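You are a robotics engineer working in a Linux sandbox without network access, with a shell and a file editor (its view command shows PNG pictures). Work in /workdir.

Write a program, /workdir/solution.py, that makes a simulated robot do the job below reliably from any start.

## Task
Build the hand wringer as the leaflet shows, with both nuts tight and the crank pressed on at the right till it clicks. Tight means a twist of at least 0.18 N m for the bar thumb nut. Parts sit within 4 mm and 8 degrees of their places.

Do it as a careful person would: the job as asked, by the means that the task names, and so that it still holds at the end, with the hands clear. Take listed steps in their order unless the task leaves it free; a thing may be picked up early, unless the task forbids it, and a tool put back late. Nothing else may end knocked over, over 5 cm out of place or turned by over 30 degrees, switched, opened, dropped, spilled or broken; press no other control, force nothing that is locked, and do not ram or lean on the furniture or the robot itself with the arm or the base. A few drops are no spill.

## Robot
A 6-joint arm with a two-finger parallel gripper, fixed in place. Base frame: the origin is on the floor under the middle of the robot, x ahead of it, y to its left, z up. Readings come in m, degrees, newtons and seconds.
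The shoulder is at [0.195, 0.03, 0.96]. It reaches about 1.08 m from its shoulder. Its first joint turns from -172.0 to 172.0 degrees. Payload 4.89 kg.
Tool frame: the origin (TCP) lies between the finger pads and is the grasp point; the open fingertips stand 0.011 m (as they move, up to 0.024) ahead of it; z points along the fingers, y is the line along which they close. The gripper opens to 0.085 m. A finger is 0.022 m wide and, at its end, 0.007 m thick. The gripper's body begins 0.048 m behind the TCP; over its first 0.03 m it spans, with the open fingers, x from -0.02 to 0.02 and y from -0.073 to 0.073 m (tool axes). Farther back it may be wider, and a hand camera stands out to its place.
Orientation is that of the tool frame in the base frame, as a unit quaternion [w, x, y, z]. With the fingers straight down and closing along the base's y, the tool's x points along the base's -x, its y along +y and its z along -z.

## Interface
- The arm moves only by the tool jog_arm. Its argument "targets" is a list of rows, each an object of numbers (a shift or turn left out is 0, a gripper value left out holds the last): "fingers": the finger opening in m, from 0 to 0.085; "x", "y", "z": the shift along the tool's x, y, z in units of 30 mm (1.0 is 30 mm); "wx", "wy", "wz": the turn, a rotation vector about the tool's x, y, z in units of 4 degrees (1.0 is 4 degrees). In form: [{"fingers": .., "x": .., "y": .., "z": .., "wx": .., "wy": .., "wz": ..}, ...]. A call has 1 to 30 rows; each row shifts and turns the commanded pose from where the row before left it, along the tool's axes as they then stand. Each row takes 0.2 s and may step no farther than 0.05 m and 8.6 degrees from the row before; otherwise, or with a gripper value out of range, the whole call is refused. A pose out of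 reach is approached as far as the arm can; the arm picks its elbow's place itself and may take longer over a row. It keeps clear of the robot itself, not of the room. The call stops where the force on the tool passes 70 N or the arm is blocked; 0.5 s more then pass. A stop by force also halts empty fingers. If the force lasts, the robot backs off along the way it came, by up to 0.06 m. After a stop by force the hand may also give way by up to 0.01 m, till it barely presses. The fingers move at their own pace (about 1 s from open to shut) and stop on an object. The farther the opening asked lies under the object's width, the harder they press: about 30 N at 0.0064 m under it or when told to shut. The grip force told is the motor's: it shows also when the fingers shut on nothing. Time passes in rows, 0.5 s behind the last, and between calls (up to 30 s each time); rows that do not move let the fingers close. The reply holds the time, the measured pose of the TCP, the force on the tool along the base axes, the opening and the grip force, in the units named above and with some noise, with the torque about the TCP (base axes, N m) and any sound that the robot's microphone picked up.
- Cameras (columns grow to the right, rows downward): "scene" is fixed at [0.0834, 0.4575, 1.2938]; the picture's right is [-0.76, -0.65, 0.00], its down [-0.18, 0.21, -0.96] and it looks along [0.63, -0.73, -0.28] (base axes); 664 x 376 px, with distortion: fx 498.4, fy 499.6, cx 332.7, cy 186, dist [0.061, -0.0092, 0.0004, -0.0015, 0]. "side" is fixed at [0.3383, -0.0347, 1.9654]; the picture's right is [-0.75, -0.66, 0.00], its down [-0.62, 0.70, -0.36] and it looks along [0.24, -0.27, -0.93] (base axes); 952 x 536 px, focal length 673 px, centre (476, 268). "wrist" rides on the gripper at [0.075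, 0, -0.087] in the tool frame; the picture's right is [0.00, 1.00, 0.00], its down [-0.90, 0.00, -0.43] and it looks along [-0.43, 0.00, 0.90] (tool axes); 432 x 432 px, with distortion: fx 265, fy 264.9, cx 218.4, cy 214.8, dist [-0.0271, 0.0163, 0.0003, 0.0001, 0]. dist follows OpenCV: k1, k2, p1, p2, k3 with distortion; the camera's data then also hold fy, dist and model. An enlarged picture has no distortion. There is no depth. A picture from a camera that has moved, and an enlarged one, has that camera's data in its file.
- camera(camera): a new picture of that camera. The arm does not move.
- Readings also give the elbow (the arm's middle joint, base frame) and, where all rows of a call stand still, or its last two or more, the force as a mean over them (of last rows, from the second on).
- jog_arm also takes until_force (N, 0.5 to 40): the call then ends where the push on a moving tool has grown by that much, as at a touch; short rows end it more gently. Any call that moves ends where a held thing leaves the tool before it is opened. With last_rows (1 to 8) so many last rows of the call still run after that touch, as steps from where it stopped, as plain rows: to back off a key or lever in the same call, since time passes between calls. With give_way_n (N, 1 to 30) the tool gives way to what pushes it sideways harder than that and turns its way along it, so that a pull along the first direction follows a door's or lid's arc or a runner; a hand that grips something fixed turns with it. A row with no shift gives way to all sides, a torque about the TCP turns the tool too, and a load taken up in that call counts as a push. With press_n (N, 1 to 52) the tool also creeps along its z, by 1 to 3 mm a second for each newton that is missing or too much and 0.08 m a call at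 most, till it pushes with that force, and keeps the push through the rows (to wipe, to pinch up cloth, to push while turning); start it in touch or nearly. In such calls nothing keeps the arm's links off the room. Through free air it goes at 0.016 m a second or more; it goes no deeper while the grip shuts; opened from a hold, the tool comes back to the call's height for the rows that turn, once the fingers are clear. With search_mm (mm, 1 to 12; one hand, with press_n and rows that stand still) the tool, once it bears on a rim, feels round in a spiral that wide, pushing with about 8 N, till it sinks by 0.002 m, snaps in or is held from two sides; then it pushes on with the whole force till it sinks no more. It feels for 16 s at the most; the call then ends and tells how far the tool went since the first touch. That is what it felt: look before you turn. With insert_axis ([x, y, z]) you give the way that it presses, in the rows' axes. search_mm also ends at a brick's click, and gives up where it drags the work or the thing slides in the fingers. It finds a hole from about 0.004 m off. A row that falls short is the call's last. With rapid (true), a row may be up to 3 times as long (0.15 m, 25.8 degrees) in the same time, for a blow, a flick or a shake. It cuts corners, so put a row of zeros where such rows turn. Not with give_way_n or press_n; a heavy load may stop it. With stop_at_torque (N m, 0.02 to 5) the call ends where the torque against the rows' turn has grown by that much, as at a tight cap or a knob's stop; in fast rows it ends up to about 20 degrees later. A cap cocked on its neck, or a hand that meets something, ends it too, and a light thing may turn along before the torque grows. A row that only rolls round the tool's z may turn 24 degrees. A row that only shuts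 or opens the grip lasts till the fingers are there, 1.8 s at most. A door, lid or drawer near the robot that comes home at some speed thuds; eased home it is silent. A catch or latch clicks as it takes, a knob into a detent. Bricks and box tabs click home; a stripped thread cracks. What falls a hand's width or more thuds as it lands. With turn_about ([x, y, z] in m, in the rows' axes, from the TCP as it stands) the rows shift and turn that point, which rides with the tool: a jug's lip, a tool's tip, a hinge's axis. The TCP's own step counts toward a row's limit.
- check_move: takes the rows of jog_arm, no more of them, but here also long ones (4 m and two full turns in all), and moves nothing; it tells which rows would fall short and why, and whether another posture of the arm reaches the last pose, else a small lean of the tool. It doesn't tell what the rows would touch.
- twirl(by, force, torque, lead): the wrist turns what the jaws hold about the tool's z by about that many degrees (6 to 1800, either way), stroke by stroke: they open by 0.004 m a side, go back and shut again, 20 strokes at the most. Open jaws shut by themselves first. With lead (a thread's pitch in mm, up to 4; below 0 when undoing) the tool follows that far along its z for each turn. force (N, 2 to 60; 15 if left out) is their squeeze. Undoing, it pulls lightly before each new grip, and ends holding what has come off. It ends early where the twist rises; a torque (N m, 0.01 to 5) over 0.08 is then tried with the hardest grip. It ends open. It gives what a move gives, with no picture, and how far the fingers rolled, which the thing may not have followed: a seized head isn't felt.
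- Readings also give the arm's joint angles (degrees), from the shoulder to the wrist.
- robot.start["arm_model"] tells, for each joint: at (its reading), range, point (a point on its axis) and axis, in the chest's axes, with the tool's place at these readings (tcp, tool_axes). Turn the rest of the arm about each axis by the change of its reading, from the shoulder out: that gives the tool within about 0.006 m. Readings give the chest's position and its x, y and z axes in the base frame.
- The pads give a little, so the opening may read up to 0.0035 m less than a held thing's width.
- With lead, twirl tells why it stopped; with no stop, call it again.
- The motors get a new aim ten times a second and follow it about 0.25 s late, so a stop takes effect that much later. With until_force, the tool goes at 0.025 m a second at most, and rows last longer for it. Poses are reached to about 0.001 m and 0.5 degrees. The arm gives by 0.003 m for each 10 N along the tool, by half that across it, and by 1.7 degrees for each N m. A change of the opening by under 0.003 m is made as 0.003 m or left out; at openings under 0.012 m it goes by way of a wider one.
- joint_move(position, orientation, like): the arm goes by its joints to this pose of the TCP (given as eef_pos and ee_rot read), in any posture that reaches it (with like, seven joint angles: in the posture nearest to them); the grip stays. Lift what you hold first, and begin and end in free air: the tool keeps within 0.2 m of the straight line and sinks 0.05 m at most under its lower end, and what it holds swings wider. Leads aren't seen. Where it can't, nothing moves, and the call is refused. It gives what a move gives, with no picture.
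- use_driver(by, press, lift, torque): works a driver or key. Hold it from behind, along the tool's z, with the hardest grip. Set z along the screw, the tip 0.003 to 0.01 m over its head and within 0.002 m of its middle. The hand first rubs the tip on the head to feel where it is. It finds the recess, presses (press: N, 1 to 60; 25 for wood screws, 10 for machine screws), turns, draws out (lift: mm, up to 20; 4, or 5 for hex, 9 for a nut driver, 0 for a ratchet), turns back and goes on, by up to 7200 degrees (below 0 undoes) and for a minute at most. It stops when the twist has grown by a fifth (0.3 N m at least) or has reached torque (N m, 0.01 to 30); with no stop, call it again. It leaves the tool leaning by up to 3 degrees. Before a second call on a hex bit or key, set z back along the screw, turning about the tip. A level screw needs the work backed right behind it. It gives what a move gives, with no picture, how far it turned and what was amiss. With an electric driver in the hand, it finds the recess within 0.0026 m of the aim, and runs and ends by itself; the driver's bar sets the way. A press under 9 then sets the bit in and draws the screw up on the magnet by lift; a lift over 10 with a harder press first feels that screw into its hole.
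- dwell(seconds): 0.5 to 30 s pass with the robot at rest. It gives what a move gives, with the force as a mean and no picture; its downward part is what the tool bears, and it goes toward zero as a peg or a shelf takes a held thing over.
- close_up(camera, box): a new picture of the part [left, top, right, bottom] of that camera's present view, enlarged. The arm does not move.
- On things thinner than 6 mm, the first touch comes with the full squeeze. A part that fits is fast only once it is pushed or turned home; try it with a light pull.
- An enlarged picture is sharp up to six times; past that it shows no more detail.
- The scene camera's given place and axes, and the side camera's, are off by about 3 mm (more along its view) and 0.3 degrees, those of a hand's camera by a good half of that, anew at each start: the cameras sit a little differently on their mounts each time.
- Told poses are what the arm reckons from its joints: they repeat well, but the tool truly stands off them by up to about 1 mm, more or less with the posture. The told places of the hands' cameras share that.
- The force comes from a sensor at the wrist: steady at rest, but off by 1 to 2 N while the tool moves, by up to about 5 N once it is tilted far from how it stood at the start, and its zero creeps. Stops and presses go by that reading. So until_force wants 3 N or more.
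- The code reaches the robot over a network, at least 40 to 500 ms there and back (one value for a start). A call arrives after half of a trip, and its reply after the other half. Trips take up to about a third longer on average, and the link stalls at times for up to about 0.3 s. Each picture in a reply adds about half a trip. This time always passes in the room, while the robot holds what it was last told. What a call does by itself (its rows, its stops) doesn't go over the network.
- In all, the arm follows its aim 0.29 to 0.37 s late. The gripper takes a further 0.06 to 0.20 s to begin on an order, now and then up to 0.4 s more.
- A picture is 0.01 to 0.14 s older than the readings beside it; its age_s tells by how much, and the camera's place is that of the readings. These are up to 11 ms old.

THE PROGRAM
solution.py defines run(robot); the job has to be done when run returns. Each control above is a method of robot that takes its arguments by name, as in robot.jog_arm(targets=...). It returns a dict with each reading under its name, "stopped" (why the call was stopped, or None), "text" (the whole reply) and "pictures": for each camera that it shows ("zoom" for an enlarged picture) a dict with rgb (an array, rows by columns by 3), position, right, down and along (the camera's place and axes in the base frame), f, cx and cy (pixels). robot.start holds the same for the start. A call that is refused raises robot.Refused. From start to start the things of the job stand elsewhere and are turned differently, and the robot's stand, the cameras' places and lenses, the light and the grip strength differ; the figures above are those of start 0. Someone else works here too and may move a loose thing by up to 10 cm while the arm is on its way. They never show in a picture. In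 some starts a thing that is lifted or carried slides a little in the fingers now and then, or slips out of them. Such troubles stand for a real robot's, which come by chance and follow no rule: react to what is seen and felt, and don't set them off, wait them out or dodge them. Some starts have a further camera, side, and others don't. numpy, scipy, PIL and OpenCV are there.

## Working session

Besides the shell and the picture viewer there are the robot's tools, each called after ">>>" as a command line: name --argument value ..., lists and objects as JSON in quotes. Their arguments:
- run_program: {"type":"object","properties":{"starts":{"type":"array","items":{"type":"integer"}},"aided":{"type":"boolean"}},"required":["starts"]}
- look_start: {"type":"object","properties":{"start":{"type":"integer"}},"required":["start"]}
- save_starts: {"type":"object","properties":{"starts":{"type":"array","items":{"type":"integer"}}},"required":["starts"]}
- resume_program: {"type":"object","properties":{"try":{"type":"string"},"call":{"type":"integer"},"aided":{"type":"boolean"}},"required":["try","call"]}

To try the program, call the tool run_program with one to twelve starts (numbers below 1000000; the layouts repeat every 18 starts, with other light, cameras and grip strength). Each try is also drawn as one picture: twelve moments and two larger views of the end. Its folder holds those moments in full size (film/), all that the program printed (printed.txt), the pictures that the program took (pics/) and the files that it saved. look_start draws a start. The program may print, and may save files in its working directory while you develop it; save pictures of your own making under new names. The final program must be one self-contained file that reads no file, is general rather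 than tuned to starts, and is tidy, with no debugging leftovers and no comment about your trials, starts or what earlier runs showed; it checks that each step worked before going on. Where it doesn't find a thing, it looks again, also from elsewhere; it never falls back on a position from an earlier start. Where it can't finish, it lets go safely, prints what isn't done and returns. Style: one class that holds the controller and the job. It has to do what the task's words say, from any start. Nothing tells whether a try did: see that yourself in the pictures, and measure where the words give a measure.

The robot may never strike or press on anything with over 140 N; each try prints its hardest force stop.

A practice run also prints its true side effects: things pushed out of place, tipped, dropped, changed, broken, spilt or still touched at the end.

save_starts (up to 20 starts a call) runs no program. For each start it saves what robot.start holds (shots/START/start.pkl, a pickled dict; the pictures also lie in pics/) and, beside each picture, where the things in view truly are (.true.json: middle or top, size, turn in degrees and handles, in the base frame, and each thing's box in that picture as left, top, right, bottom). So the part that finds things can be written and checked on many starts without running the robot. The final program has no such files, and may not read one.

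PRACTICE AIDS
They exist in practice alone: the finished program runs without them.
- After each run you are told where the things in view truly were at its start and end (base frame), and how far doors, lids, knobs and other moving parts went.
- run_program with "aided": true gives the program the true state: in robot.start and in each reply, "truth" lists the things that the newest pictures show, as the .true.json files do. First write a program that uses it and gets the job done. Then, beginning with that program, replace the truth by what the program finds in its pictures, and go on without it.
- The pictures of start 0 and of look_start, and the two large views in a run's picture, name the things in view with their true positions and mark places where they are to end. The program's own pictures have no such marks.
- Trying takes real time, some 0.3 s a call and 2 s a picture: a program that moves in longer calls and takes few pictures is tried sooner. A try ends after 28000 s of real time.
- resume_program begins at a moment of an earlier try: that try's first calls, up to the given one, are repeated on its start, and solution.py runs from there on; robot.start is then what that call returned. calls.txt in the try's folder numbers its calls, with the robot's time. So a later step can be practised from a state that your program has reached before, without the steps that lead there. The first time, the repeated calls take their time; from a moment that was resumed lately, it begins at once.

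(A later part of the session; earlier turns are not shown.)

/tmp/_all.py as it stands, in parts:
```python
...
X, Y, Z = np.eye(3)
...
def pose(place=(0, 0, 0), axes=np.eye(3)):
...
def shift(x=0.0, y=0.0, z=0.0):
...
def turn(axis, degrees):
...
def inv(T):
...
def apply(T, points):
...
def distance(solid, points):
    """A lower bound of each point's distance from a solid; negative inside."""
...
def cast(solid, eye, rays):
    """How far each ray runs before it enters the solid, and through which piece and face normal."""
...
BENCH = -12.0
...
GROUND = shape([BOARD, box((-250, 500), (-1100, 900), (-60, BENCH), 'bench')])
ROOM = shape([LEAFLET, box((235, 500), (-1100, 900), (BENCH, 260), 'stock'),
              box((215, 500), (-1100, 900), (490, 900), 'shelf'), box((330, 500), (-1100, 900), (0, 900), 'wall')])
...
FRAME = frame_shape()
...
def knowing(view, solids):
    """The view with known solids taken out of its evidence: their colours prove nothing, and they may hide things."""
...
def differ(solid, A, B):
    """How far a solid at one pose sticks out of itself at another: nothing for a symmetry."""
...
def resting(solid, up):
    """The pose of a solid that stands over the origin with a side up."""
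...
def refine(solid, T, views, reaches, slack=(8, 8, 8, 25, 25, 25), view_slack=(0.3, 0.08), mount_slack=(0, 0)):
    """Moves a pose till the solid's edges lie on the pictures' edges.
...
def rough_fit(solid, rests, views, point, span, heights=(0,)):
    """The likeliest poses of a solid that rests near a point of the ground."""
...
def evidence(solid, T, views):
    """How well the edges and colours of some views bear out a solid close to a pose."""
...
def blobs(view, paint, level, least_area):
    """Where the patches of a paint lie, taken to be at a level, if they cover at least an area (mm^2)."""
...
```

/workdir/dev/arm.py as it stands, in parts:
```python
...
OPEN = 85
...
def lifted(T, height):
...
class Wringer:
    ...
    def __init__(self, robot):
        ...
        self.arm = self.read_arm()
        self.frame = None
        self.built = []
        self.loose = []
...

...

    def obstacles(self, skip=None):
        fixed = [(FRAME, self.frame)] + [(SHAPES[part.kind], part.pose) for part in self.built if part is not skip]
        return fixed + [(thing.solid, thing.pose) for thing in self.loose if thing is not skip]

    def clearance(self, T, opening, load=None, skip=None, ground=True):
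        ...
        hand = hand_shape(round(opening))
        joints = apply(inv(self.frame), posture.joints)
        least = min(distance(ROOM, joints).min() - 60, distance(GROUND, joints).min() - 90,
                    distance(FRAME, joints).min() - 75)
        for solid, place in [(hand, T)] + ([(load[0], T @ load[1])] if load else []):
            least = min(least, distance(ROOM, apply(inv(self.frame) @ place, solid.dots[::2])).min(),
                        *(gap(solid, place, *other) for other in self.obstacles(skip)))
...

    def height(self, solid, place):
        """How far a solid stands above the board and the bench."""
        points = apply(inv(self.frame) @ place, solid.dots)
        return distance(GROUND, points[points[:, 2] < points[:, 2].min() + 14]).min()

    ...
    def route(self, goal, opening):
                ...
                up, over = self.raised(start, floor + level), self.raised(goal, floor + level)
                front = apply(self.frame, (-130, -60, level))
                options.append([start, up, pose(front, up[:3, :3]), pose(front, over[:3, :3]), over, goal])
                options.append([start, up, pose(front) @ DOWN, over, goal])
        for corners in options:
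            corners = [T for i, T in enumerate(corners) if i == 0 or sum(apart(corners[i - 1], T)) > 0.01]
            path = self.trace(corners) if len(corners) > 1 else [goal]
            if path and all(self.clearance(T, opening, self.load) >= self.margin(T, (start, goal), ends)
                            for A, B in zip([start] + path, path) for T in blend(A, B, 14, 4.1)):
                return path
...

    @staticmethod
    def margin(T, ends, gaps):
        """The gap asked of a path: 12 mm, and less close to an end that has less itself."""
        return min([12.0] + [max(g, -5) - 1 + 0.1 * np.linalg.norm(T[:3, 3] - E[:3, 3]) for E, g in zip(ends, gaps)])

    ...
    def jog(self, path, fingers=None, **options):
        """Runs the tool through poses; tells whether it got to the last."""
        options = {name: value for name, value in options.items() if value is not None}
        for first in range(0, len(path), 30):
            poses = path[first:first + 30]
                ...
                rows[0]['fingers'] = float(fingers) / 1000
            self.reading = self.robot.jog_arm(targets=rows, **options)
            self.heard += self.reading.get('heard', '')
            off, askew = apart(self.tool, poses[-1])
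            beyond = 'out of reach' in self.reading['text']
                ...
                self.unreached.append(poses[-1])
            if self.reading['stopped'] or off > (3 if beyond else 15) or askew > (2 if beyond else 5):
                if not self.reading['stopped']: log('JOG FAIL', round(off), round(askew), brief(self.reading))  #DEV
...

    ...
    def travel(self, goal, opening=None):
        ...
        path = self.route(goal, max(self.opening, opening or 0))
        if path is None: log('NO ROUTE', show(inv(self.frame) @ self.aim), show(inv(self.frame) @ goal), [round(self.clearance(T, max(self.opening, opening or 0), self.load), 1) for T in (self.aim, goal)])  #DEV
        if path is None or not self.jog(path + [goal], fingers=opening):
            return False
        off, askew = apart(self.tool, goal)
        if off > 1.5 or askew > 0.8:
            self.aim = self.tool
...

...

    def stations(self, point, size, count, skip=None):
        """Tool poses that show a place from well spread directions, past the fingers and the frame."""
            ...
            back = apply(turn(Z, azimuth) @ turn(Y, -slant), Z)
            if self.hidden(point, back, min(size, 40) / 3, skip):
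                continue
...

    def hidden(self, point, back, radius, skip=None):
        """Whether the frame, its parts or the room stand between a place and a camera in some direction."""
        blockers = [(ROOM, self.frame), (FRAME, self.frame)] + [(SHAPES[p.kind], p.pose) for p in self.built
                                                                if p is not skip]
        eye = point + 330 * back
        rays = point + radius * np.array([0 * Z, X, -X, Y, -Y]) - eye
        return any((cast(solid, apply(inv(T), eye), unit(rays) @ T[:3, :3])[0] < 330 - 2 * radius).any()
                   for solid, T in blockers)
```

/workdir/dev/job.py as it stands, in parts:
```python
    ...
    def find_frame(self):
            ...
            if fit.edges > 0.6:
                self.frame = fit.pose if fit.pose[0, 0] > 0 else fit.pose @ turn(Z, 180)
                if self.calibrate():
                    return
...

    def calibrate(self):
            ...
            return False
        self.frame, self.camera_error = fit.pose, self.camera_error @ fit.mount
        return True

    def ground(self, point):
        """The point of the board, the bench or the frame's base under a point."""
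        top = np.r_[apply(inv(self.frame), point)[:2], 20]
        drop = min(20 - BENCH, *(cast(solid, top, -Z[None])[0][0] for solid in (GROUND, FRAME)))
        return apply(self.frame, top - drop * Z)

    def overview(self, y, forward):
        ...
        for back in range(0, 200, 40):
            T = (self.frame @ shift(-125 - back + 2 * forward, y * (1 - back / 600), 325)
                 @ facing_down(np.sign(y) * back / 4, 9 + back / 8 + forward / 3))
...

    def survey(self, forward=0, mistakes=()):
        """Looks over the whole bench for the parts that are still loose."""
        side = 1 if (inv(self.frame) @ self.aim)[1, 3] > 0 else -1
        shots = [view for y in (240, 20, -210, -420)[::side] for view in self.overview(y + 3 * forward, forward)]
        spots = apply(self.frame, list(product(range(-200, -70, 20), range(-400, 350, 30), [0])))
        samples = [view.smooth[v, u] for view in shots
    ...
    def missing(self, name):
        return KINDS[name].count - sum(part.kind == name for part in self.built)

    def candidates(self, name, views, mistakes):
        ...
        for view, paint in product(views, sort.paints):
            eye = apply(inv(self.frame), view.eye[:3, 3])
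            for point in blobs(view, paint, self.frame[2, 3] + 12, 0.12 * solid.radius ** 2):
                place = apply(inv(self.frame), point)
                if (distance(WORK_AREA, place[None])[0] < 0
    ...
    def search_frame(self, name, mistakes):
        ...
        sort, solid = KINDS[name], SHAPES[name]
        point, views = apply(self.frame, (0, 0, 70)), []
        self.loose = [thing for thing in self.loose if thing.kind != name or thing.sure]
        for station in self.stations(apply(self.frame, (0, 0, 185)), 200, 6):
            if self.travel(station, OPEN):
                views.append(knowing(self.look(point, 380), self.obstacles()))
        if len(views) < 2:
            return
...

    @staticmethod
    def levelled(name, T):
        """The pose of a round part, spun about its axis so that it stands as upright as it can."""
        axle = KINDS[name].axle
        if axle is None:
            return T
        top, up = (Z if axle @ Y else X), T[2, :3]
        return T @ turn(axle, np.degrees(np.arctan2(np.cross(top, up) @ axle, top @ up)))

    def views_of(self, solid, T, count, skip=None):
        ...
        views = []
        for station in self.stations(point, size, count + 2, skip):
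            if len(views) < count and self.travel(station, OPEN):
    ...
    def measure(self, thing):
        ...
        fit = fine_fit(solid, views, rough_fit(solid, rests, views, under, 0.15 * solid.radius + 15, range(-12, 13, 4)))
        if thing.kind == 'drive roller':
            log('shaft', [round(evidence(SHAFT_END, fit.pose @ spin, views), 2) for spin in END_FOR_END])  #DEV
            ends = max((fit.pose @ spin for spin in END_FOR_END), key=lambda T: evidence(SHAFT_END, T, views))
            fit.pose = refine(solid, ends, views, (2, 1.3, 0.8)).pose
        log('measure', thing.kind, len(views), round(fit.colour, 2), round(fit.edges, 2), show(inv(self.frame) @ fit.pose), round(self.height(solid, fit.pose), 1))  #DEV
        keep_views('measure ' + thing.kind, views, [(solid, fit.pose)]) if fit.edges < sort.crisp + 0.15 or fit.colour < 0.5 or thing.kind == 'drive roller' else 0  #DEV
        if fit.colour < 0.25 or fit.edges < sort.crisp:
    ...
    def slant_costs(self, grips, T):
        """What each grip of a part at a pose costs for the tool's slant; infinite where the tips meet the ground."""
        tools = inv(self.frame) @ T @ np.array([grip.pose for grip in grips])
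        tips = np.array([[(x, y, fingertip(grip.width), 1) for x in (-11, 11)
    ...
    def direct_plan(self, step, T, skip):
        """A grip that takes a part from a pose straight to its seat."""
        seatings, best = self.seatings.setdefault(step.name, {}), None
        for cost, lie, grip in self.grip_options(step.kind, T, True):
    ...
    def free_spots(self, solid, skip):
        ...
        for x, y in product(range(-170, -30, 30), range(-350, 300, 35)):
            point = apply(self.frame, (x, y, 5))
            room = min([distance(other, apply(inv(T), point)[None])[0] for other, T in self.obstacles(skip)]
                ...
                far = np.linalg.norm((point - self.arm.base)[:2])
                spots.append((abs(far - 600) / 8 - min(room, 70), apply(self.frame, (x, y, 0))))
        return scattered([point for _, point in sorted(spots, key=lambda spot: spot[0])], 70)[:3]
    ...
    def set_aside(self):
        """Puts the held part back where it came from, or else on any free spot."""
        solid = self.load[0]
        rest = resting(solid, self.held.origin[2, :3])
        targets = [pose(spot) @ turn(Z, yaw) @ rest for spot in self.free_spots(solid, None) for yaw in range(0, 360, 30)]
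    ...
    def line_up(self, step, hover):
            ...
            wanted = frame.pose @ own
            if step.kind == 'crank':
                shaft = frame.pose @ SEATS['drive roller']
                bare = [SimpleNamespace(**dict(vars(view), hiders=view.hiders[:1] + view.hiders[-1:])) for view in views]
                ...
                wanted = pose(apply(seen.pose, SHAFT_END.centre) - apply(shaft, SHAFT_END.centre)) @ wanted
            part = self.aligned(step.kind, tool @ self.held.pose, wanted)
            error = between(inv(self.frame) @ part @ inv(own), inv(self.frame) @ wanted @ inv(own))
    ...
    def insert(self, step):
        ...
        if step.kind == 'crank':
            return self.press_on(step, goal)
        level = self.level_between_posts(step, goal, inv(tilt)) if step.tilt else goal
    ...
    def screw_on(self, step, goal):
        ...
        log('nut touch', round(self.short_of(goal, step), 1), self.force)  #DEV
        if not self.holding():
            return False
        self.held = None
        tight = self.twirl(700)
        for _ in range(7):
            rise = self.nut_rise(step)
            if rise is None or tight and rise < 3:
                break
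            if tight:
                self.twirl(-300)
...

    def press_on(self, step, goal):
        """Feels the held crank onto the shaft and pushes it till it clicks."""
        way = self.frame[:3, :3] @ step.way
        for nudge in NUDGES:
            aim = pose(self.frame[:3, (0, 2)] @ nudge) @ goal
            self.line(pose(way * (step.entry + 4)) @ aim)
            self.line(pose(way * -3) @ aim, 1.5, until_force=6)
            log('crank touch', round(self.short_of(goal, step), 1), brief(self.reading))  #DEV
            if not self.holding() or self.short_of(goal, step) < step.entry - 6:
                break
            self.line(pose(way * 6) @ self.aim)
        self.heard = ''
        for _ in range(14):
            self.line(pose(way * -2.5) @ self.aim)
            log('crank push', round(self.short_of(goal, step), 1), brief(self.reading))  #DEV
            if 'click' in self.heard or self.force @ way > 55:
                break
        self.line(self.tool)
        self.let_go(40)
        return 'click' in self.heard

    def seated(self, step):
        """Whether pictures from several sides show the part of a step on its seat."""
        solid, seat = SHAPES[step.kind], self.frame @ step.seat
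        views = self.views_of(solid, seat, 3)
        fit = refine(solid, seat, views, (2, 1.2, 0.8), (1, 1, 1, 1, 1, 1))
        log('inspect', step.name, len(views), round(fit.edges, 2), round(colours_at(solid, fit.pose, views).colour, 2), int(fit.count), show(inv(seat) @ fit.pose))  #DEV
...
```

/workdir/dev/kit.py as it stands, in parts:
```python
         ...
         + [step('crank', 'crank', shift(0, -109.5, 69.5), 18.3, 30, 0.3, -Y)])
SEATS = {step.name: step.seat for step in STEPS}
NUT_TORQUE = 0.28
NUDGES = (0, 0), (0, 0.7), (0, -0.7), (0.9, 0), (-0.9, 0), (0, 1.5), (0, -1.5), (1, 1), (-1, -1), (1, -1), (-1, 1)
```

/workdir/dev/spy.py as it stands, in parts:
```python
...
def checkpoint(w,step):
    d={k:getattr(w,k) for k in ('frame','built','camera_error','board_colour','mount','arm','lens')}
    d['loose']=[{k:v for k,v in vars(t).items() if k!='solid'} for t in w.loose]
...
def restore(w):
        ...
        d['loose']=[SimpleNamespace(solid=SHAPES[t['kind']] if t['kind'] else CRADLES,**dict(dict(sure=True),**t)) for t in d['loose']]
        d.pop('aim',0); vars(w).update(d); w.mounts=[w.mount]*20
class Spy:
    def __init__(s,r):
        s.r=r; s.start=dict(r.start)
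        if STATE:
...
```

View /workdir/my/a.png

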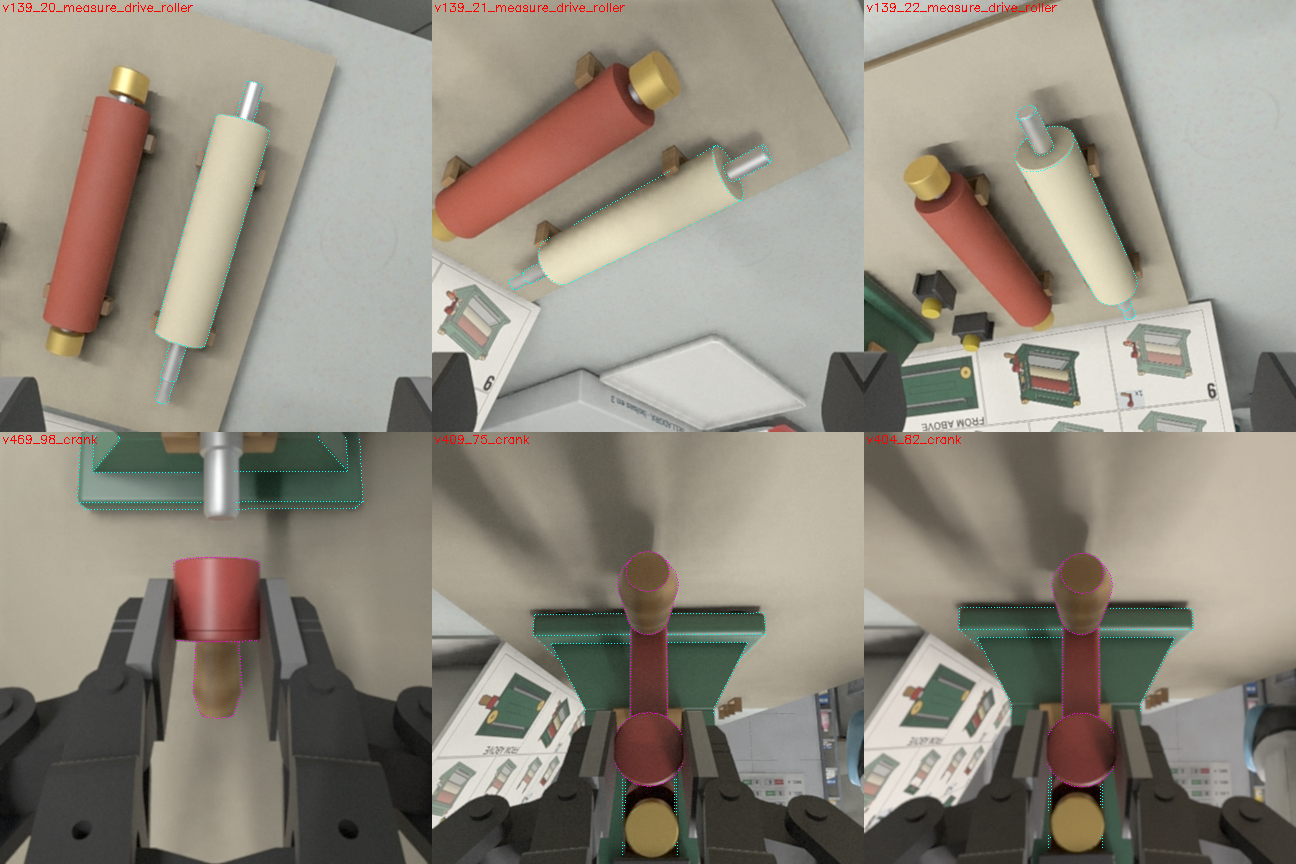

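```bash
cd /workdir/dev; cp -r /workdir/dev /workdir/dev_bak1; python - <<'E'
import re
def rep(a,b,n=1):
    global s
    assert s.count(a)==n,(s.count(a),a); s=s.replace(a,b)
def swap(first,last,new):
    global s
    a=s.index("    def "+first+"("); b=s.index(last)
    s=s[:a]+new+s[b:]
s=open('arm.py').read()
rep("        self.frame = None\n","        self.site = self.frame = None\n")
rep("""        fixed = [(FRAME, self.frame)] + [(SHAPES[part.kind], part.pose) for part in self.built if part is not skip]
        return fixed + [(thing.solid, thing.pose) for thing in self.loose if thing is not skip]
""","""        return self.assembly() + [(thing.solid, thing.pose) for thing in self.loose if thing is not skip]
""")
rep("    def obstacles(","""    def assembly(self):
        return [(FRAME, self.frame)] + [(SHAPES[step.kind], self.frame @ step.seat) for step in self.built]

    def obstacles(""")
rep("""        joints = apply(inv(self.frame), posture.joints)
        least = min(distance(ROOM, joints).min() - 60, distance(GROUND, joints).min() - 90,
                    distance(FRAME, joints).min() - 75)
""","""        joints = apply(inv(self.site), posture.joints)
        least = min(distance(ROOM, joints).min() - 60, distance(GROUND, joints).min() - 90,
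                    distance(FRAME, apply(inv(self.frame), posture.joints)).min() - 75)
""")
rep("distance(ROOM, apply(inv(self.frame) @ place","distance(ROOM, apply(inv(self.site) @ place")
rep("points = apply(inv(self.frame) @ place, solid.dots)","points = apply(inv(self.site) @ place, solid.dots)")
rep("front = apply(self.frame, (-130","front = apply(self.site, (-130")
rep("""        for corners in options:
""","""        for growth, corners in product((0.1, 0.01), options):
""")
rep("self.margin(T, (start, goal), ends)\n","self.margin(T, (start, goal), ends, growth)\n")
rep("def margin(T, ends, gaps):","def margin(T, ends, gaps, growth):")
rep("""        return min([12.0] + [max(g, -5) - 1 + 0.1 * np.linalg.norm(T[:3, 3] - E[:3, 3]) for E, g in zip(ends, gaps)])""",
"""        return min(12.0, *(max(g, -5) - 1 + growth * np.linalg.norm(T[:3, 3] - E[:3, 3]) for E, g in zip(ends, gaps)))""")
rep("""        if path is None or not self.jog(path + [goal], fingers=opening):
            return False
""","""        if path is None:
            self.unreached.append(goal)
        if path is None or not self.jog(path + [goal], fingers=opening):
            return False
""")
rep("def stations(self, point, size, count, skip=None):","def stations(self, point, size, count):")
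rep("min(size, 40) / 3, skip)","min(size, 40) / 3)")
rep("def hidden(self, point, back, radius, skip=None):","def hidden(self, point, back, radius):")
rep("""        blockers = [(ROOM, self.frame), (FRAME, self.frame)] + [(SHAPES[p.kind], p.pose) for p in self.built
                                                                if p is not skip]
""","")
rep("for solid, T in blockers)","for solid, T in [(ROOM, self.site)] + self.assembly())")
rep("""            self.reading = self.robot.jog_arm(targets=rows, **options)
            self.heard += self.reading.get('heard', '')
""","""            self.reading = self.robot.jog_arm(targets=rows, **options)
            self.snapped |= 'snap' in self.reading['text'] or 'click' in self.reading['text']
""")
rep("        self.heard = ''\n","        self.snapped = False\n")
rep("""        options = {name: value for name, value in options.items() if value is not None}
""","")
rep("""            if self.reading['stopped'] or off > (3 if beyond else 15)""","""            if self.reading['stopped'] or off > (3 if beyond else 20)""")
open('arm.py','w').write(s)

s=open('job.py').read()
rep("""                self.frame = fit.pose if fit.pose[0, 0] > 0 else fit.pose @ turn(Z, 180)
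""","""                self.site = self.frame = self.facing(fit.pose)
""")
rep("""        self.frame, self.camera_error = fit.pose, self.camera_error @ fit.mount
        return True
""",'''        self.site = self.frame = fit.pose
        self.camera_error = self.camera_error @ fit.mount
        return True

    @staticmethod
    def facing(T):
        """Of the frame's two like poses, the one with its front towards the robot."""
        return T if T[0, 0] > 0 else T @ turn(Z, 180)

    def frame_views(self, count):
        """Pictures of the frame and its surroundings from all round."""
        middle = apply(self.frame, (0, 0, 70))
        return [self.look(middle, 380) for station in self.stations(apply(self.frame, (0, 0, 195)), 200, count)
                if self.travel(station, OPEN)]

    def follow_frame(self):
        """Measures anew where the frame stands, as it isn't fixed to the board; tells whether it has moved."""
        views, before = self.frame_views(4), self.frame
        if not views:
            return False
        fits = []
        for start in (before, self.facing(rough_fit(FRAME, [(Z, 180)], views, before[:3, 3], 110)[0].pose)):
            parts = [(SHAPES[step.kind], start @ step.seat) for step in self.built]
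            fits.append(refine(FRAME, start, [knowing(view, parts) for view in views], (7, 5, 3, 2, 1.4, 1),
                               (6, 6, 0.3, 0.1, 0.1, 3)))
        fit = max(fits, key=lambda f: f.edges)
        log('follow frame', [round(float(f.edges), 2) for f in fits], show(inv(before) @ fit.pose))  #DEV
        if fit.edges > 0.55:
            self.frame = fit.pose
        return differ(FRAME, before, self.frame) > 1
''')
rep("""        top = np.r_[apply(inv(self.frame), point)[:2], 20]
        drop = min(20 - BENCH, *(cast(solid, top, -Z[None])[0][0] for solid in (GROUND, FRAME)))
        return apply(self.frame, top - drop * Z)
""","""        top = np.r_[point[:2], self.site[2, 3] + 20]
        drops = [cast(solid, apply(inv(T), top), -Z[None])[0][0] for solid, T in ((GROUND, self.site), (FRAME, self.frame))]
        return top - min(20 - BENCH, *drops) * Z
""")
rep("T = (self.frame @ shift(-125","T = (self.site @ shift(-125")
rep("side = 1 if (inv(self.frame) @ self.aim)","side = 1 if (inv(self.site) @ self.aim)")
rep("spots = apply(self.frame, list(","spots = apply(self.site, list(")
rep("sum(part.kind == name for part in self.built)","sum(step.kind == name for step in self.built)")
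rep("eye = apply(inv(self.frame), view.eye","eye = apply(inv(self.site), view.eye")
rep("blobs(view, paint, self.frame[2, 3] + 12","blobs(view, paint, self.site[2, 3] + 12")
rep("place = apply(inv(self.frame), point)","place = apply(inv(self.site), point)")
rep("""        point, views = apply(self.frame, (0, 0, 70)), []
        self.loose = [thing for thing in self.loose if thing.kind != name or thing.sure]
        for station in self.stations(apply(self.frame, (0, 0, 185)), 200, 6):
            if self.travel(station, OPEN):
                views.append(knowing(self.look(point, 380), self.obstacles()))
""","""        self.loose = [thing for thing in self.loose if thing.kind != name or thing.sure]
        views = [knowing(view, self.obstacles()) for view in self.frame_views(6)]
""")
rep("self.stations(point, size, count + 2, skip)","self.stations(point, size, count + 2)")
rep("tools = inv(self.frame) @ T @","tools = inv(self.site) @ T @")
rep("point = apply(self.frame, (x, y, 5))","point = apply(self.site, (x, y, 5))")
rep("apply(self.frame, (x, y, 0))","apply(self.site, (x, y, 0))")
a=s.index("            if step.kind == 'crank':\n                shaft"); b=s.index("            part = self.aligned(")
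s=s[:a]+s[b:]
rep("seatings, best = self.seatings.setdefault(step.name, {}), None","seatings, best = self.seatings, None")
rep("""        tight = self.twirl(700)
        for _ in range(7):
            rise = self.nut_rise(step)
            if rise is None or tight and rise < 3:
                break
""","""        tight, unseen = self.twirl(700), 0
        for _ in range(8):
            rise = self.nut_rise(step)
            unseen = unseen + 1 if rise is None else 0
            if unseen > 1 or tight and (rise or 0) < 3.5:
                break
""")
swap('press_on',"    def seated(",'''    def press_on(self, step, goal):
        """Feels the held crank onto the shaft and pushes till it clicks, but no harder than the frame stands."""
        way = self.frame[:3, :3] @ step.way
        self.snapped = False
        for nudge in NUDGES:
            aim = pose(self.frame[:3, (0, 2)] @ nudge) @ goal
            self.line(pose(way * (step.entry + 5)) @ aim)
            self.line(pose(way * -3) @ aim, 1.5, until_force=5)
            log('crank touch', round(self.short_of(goal, step), 1), brief(self.reading))  #DEV
            on_shaft = self.short_of(goal, step) < step.entry - 5
            if on_shaft or not self.holding():
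                break
            self.line(pose(way * 6) @ self.aim)
        for _ in range(16 * on_shaft):
            if self.snapped or not self.holding() or self.short_of(goal, step) < -5 or self.force @ way > 48:
                break
            self.line(pose(way * -1.5) @ self.aim)
            log('crank push', round(self.short_of(goal, step), 1), brief(self.reading))  #DEV
        if not self.snapped:
            self.line(pose(way * step.stand_off) @ goal, 3, until_force=10)
            return False
        self.line(pose(way * (self.short_of(self.aim, step) - 0.5)) @ self.aim)
        self.let_go(38)
        return True

''')
a=s.index("    def seated(")
s=s[:a]+'''    def off_seat(self, step):
        """How far pictures from several sides show the part of a step off its seat."""
        solid, seat = SHAPES[step.kind], self.frame @ step.seat
        views = self.views_of(solid, seat, 3)
        fit = refine(solid, seat, views, (2, 1.2, 0.8), (1, 1, 1, 1, 1, 1))
        log('inspect', step.name, len(views), round(fit.edges, 2), int(fit.count), show(inv(seat) @ fit.pose), round(differ(solid, seat, fit.pose), 1))  #DEV
        keep_views('seen ' + step.name, views, [(solid, fit.pose)]) if fit.edges < KINDS[step.kind].crisp + 0.1 else 0  #DEV
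        if fit.edges < KINDS[step.kind].crisp or self.end_for_end(step.kind, fit.pose, views):
            return np.inf
        return differ(solid, seat, fit.pose)

    def seated(self, step):
        off = self.off_seat(step)
        if off > 2 and self.follow_frame():
            off = self.off_seat(step)
        return off < 3.5

    # ------------------------------------------------------------ the job

    def attempt(self, step):
        """Takes a part one grip nearer to its seat; tells whether it then sits there."""
        thing = self.locate(step.kind)
        if self.fastened and differ(thing.solid, thing.pose, self.frame @ step.seat) < 2.5:
            self.forget(thing)
            return True
        self.seatings = {}
        plan = self.direct_plan(step, thing.pose, thing) or self.detour_plan(step, thing.pose, thing)
        log('plan', plan and plan.target is not None, self.reading['time_s'])  #DEV
        if not (plan and self.pick(thing, plan)):
            thing.trouble += 1
        elif plan.target is not None:
            self.put_down(plan.target)
        elif self.insert(step) or self.holding() and self.insert(step):
            self.fastened = True
            return self.seated(step)
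        elif self.holding():
            self.set_aside()
            if not self.held:
                self.follow_frame()
        return False

    def do(self, step):
        """Fits the part of a step, and starts over where it is lost, is held badly or doesn't sit right."""
        self.unreached, self.fastened = [], step.kind not in ('thumb nut', 'crank')
        for _ in range(14):
            if self.attempt(step):
                return self.built.append(step)
            self.set_aside()
            if self.held:
                break
        raise Unfinished(f'the {step.name} could not be fitted')

    def withdraw(self):
        """Lays down what is still held, and takes the hand clear of the work."""
        self.set_aside()
        if self.held:
            self.line(lifted(self.aim, self.site[2, 3] - self.aim[2, 3]), 10, until_force=4)
            self.let_go(self.held.width + 10)
        if self.site is not None:
            self.unreached = []
            self.travel(self.site @ shift(-120, -120, 300) @ DOWN, OPEN)

    def build(self):
        try:
            if self.frame is None:  #DEV
              self.find_frame()  #DEV
              self.survey()  #DEV
            pass  #DEV
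            for step in STEPS[len(self.built):]:
                checkpoint(self, step)  #DEV
                self.do(step)
        except (Unfinished, self.robot.Refused) as reason:
            print(f'Stopped: {reason}. Not done:', ', '.join(step.name for step in STEPS[len(self.built):]))
        self.withdraw()


def run(robot):
    robot = Spy(robot)  #DEV
    wringer = Wringer(robot)
    restore(wringer)  #DEV
    wringer.build()
    print('built', len(wringer.built))  #DEV
'''
rep("""            log('shaft', [round(evidence(SHAFT_END, fit.pose @ spin, views), 2) for spin in END_FOR_END])  #DEV
            ends = max((fit.pose @ spin for spin in END_FOR_END), key=lambda T: evidence(SHAFT_END, T, views))
            fit.pose = refine(solid, ends, views, (2, 1.3, 0.8)).pose
""","""            fit.pose = refine(solid, fit.pose @ turn(Z, 180), views, (2, 1.3, 0.8)).pose
""")
rep("""        if thing.kind == 'drive roller':
            fit.pose""","""        if self.end_for_end(thing.kind, fit.pose, views):
            fit.pose""")
rep(" or thing.kind == 'drive roller' else 0"," else 0")
rep("""    @staticmethod
    def askew(""",'''    @staticmethod
    def end_for_end(name, T, views):
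        """Whether the drive roller has its long shaft at the other end than a pose says."""
        if name == 'drive roller': log('shaft', [round(float(evidence(SHAFT_END, T @ spin, views)), 2) for spin in END_FOR_END])  #DEV
        return name == 'drive roller' and evidence(SHAFT_END, T, views) < evidence(SHAFT_END, T @ turn(Z, 180), views)

    @staticmethod
    def askew(''')
rep("""        solid = self.load[0]
        rest = resting(solid, self.held.origin""","""        if not self.holding():
            return
        solid = self.load[0]
        rest = resting(solid, self.held.origin""")
open('job.py','w').write(s)
s=open('arm.py').read()
rep("        self.snapped = False\n","        self.snapped = self.fastened = False\n")
open('arm.py','w').write(s)
s=open('spy.py').read()
rep("('frame','built',","('frame','site','built',")
rep("d.pop('aim',0);","d.pop('aim',0); d.setdefault('site',d['frame']); d['built']=STEPS[:len(d['built'])];")
rep("s.r=r; s.start=dict(r.start)","s.r=r; s.start=dict(r.start); s.Refused=r.Refused")
open('spy.py','w').write(s)
s=open('kit.py').read()
rep("SEATS = {step.name: step.seat for step in STEPS}\n","")
open('kit.py','w').write(s)
E
grep -n "self.frame" job.py | grep -v DEV | wc -l; cat p1.py; ./build.sh
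```

```text
27
from data import *
globals().update(boot('geo','parts','kit','vision','arm','job','spy'))
cal=pickle.load(open('calib.pkl','rb')); res={}
for f in ('r1.pkl','r2.pkl'): res.update(pickle.load(open(f,'rb')))
start=pickle.load(open('../shots/0/start.pkl','rb'))
def desc(w,p):
    T=p.lie@p.grip.pose; tip=apply(p.grip.pose,(0,0,fingertip(p.grip.width)))
    return f"sl{np.degrees(np.arccos(-T[2,2].clip(-1,1))):.0f} c{p.grip.cost:.1f} o{p.opening} tip{tip.round().astype(int).tolist()}".replace(', ',',')
for run in cal:
    if run.split('start')[-1] not in sys.argv[1].split(','): continue
    w=Wringer(SimpleNamespace(start=start)); w.frame=cal[run][0]
    for (r,i),(k,T) in res.items():
        if r==run:
            t=w.note_loose(k,w.levelled(k,lifted(T,-min(0,w.height(SHAPES[k],T)))))
    print(run)
    for st in STEPS:
        thing=[t for t in w.loose if t.kind==st.kind][0]; out=[]; t0=time.time()
        for n in range(5):
            p=w.direct_plan(st,thing.pose,thing) or w.detour_plan(st,thing.pose,thing)
            if p is None: out.append('NONE'); break
            out.append(desc(w,p))
            if p.target is None:
                s=w.seatings[st.name][id(p.grip)]; out.append(f"drop{s.drop} z{(s.seat@p.grip.pose)[:3,2].round(2)} x{(s.seat@p.grip.pose)[:3,0].round(1)}"); break
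            thing.pose=w.levelled(st.kind,p.target); out.append(f"-> {apply(inv(w.frame),p.target[:3,3]).round()} sl{np.degrees(np.arccos(-(p.target@p.grip.pose)[2,2].clip(-1,1))):.0f};")
        if len(sys.argv)>2 or len(out)!=2 or time.time()-t0>3: print('  ',st.name[:12],f'{time.time()-t0:.1f}s',*out,flush=True)
        w.loose.remove(thing); w.built.append(SimpleNamespace(kind=st.kind,pose=w.frame@st.seat))
ok 1.7 {'pressure roller': 120, 'drive roller': 120, 'top bar': 384, 'drip pan': 420, 'crank': 5536, 'pressure block': 3772, 'bearing block': 3764, 'thumb nut': 3960}
```

```bash
cd /workdir/dev; python - <<'E'
def rep(a,b,n=1):
    global s
    assert s.count(a)==n,(s.count(a),a); s=s.replace(a,b)
s=open('job.py').read()
rep("""        if not self.snapped:
            self.line(pose(way * step.stand_off) @ goal, 3, until_force=10)
            return False
""","""        if not self.snapped and self.line(pose(way * step.stand_off) @ goal, 3, until_force=8):
            return False
""")
rep("""            if self.frame is None:  #DEV
              self.find_frame()  #DEV
              self.survey()  #DEV
            pass  #DEV
""","""            self.find_frame()
""")
open('job.py','w').write(s)
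s=open('spy.py').read()
rep("vars(w).update(d);","vars(w).update(d); w.find_frame=lambda:0;")
open('spy.py','w').write(s)
s=open('p1.py').read()
rep("w.frame=cal[run][0]","w.site=w.frame=cal[run][0]")
rep("w.built.append(SimpleNamespace(kind=st.kind,pose=w.frame@st.seat))","w.built.append(st)")
rep("            p=w.direct_plan","            w.seatings={}; p=w.direct_plan")
rep("w.seatings[st.name][id","w.seatings[id")
open('p1.py','w').write(s)
E
export OMP_NUM_THREADS=1; python p1.py 1,20,22 > /tmp/a.txt & python p1.py 28,30,32,35 > /tmp/b.txt; wait; cat /tmp/a.txt /tmp/b.txt | cut -c1-250
```

```text
/workdir/runs/006_start1
   left bearing 4.1s sl15 c1.1 o37 tip[2,0,10] drop0 z[ 0.71 -0.   -0.71] x[-0.7 -0.  -0.7]
   right bearin 7.0s sl0 c1.8 o37 tip[4,0,12] drop24 z[ 0. -0. -1.] x[-1. -0. -0.]
   top bar 0.2s NONE
   left thumb n 1.8s sl15 c0.4 o40 tip[2,0,-3] -> [-140. -105.    7.] sl15; sl0 c0.2 o40 tip[0,0,-5] drop0 z[ 0. -0. -1.] x[-0.9  0.5 -0. ]
   crank 8.9s sl44 c1.3 o32 tip[2,-34,-48] -> [-162. -249.    0.] sl45; sl55 c0.5 o38 tip[0,-11,-5] drop0 z[-0.    0.57 -0.82] x[-0.   0.8  0.6]
/workdir/runs/007_start20
   left bearing 9.3s sl0 c0.9 o37 tip[8,0,2] -> [-140. -140.    0.] sl0; sl45 c1.1 o37 tip[-2,0,10] drop0 z[ 0.71  0.   -0.71] x[-0.7 -0.  -0.7]
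   right bearin 6.9s sl45 c1.1 o37 tip[-2,0,10] drop0 z[ 0.71  0.   -0.71] x[-0.7 -0.  -0.7]
   crank 1.0s sl44 c1.2 o32 tip[1,-29,-48] -> [-148. -224.    0.] sl45; sl15 c0.4 o38 tip[0,-5,-2] drop0 z[-0.    0.97 -0.26] x[0.  0.3 1. ]
/workdir/runs/007_start22
   left bearing 4.5s sl0 c1.8 o37 tip[-4,0,12] drop24 z[-0. -0. -1.] x[-1. -0.  0.]
   right bearin 7.5s sl45 c0.9 o37 tip[1,0,8] drop0 z[ 0.71  0.   -0.71] x[0.7 0.  0.7]
   right thumb  4.4s sl14 c0.9 o40 tip[-7,0,2] -> [-140.  -70.    7.] sl15; sl60 c1.3 o40 tip[-5,0,-4] -> [-140.  -70.   13.] sl30; sl30 c0.7 o40 tip[-5,0,4] -> [-140.  -70.    7.] sl60; sl0 c0.2 o40 tip[0,0,-5] drop0 z[-0. -0. -1.] x[-0.5  0.9 -0. ]
   crank 24.6s sl5 c0.3 o32 tip[-6,-39,-48] -> [-169. -263.   12.] sl0; sl45 c0.4 o32 tip[-2,-30,-48] -> [-162. -249.    0.] sl45; sl60 c0.5 o38 tip[0,-11,-5] drop0 z[-0.    0.5  -0.87] x[-0.   0.9  0.5]
/workdir/runs/007_start28
   left bearing 7.7s sl45 c1.1 o37 tip[-2,0,10] drop0 z[ 0.71  0.   -0.71] x[-0.7  0.  -0.7]
   right bearin 7.0s sl45 c1.1 o37 tip[-2,0,10] drop0 z[ 0.71  0.   -0.71] x[-0.7  0.  -0.7]
   left thumb n 1.3s sl28 c0.5 o40 tip[-7,0,0] -> [-140.  -70.    7.] sl30; sl0 c0.2 o40 tip[0,0,-5] drop0 z[-0.  0. -1.] x[-0.9  0.5  0. ]
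   crank 9.6s sl29 c1.1 o32 tip[0,-32,-48] -> [-154. -262.    0.] sl60; sl55 c0.5 o38 tip[0,-11,-5] drop0 z[-0.    0.58 -0.82] x[-0.   0.8  0.6]
/workdir/runs/007_start30
   left bearing 8.4s sl45 c1.1 o37 tip[2,0,10] drop0 z[ 0.7  -0.   -0.71] x[-0.7 -0.  -0.7]
   right bearin 7.6s sl45 c1.1 o37 tip[-2,0,10] drop0 z[ 0.7  -0.   -0.71] x[-0.7 -0.  -0.7]
   left pressur 1.4s sl0 c0.5 o49 tip[0,2,11] -> [-146.  -54.   12.] sl0; sl45 c0.8 o49 tip[0,-1,10] -> [-140.  -70.   -0.] sl45; sl0 c0.9 o37 tip[0,0,10] drop0 z[-0. -0. -1.] x[-1. -0.  0.]
   left thumb n 2.8s sl30 c1.5 o40 tip[-2,0,0] -> [-140.  -70.   13.] sl60; sl30 c1.3 o40 tip[-3,0,5] -> [-140.  -70.    7.] sl60; sl0 c0.2 o40 tip[0,0,-5] drop0 z[-0. -0. -1.] x[-0.9  0.5  0. ]
   crank 15.3s sl5 c0.4 o32 tip[-4,-36,-48] -> [-173. -252.   12.] sl0; sl30 c0.4 o32 tip[-3,-34,-48] -> [-154. -262.   -0.] sl60; sl55 c0.5 o38 tip[0,-11,-5] drop0 z[-0.    0.57 -0.82] x[0.  0.8 0.6]
/workdir/runs/007_start32
   left bearing 11.3s sl45 c1.1 o29 tip[2,0,10] drop0 z[ 0.71  0.   -0.71] x[0.7 0.  0.7]
   right bearin 7.5s sl45 c1.1 o37 tip[-2,0,10] drop0 z[ 0.71  0.   -0.71] x[0.7 0.  0.7]
/workdir/runs/007_start35
   left bearing 3.6s sl0 c1.8 o37 tip[-4,0,12] drop24 z[-0.  0. -1.] x[-1.  0.  0.]
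   right bearin 3.6s sl45 c1.1 o37 tip[2,0,10] drop0 z[ 0.71 -0.   -0.71] x[ 0.7 -0.   0.7]
   crank 5.3s sl43 c1.3 o32 tip[2,-34,-48] -> [-132. -266.    0.] sl45; sl35 c0.6 o38 tip[0,-9,-5] drop0 z[ 0.    0.82 -0.57] x[-0.  -0.6 -0.8]
```

```bash
cd /workdir; wc -l dev/*.py; cat dev/build.sh; ls runs | tail -20
```

```text
   297 dev/arm.py
    23 dev/b1.py
    13 dev/b2.py
    27 dev/b3.py
    65 dev/base.py
    12 dev/c1.py
    39 dev/c2.py
    52 dev/ctl.py
    24 dev/data.py
    10 dev/e1.py
    36 dev/e2.py
    32 dev/e3.py
    39 dev/e4.py
    46 dev/e5.py
    21 dev/e6.py
    21 dev/f1.py
    49 dev/f2.py
    27 dev/f3.py
     8 dev/f4.py
    22 dev/f5.py
   220 dev/geo.py
   723 dev/job.py
   110 dev/kit.py
    12 dev/mont.py
    26 dev/p1.py
   117 dev/parts.py
    64 dev/shapefit.py
     9 dev/sheet.py
    42 dev/spy.py
    27 dev/t.py
    16 dev/v1.py
    19 dev/v2.py
    10 dev/v3.py
    36 dev/v4.py
    14 dev/v5.py
   276 dev/vision.py
    17 dev/vv.py
  2601 total
#!/bin/bash
# build.sh [final | dev | resume RUN_DIR CALL [STATE_CALL]]
cd /workdir/dev
if [ "$1" = final ]; then cat geo.py parts.py kit.py vision.py arm.py job.py | grep -v '#DEV' > ../solution.py
else cat geo.py parts.py kit.py vision.py arm.py job.py spy.py > ../solution.py; fi
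if [ "$1" = resume ]; then python - "$2" "$3" "${4:-$3}" >> ../solution.py <<'P'
import sys,pickle,zlib,base64
enc=lambda b: repr(base64.b64encode(zlib.compress(b)).decode())
print('AT=',sys.argv[2])
print('STATE=',enc(open(f'/workdir/runs/{sys.argv[1]}/state{sys.argv[3]}.pkl','rb').read()))
s=pickle.load(open('/workdir/shots/0/start.pkl','rb'))
print('START=',enc(pickle.dumps({k:s[k] for k in('arm_model','chest position')})))
P
fi
python -c "import time;t=time.time();exec(open('/workdir/solution.py').read());print('ok',round(time.time()-t,1),{k:len(v.grips) for k,v in KINDS.items()})"
003_start2
004_start16
005_start9
006_start1
007_start20
007_start22
007_start28
007_start30
007_start32
007_start35
008_start41
009_start41
010_start41
011_start41
012_start41
013_start41
014_start42
014_start43
014_start45
014_start46
```

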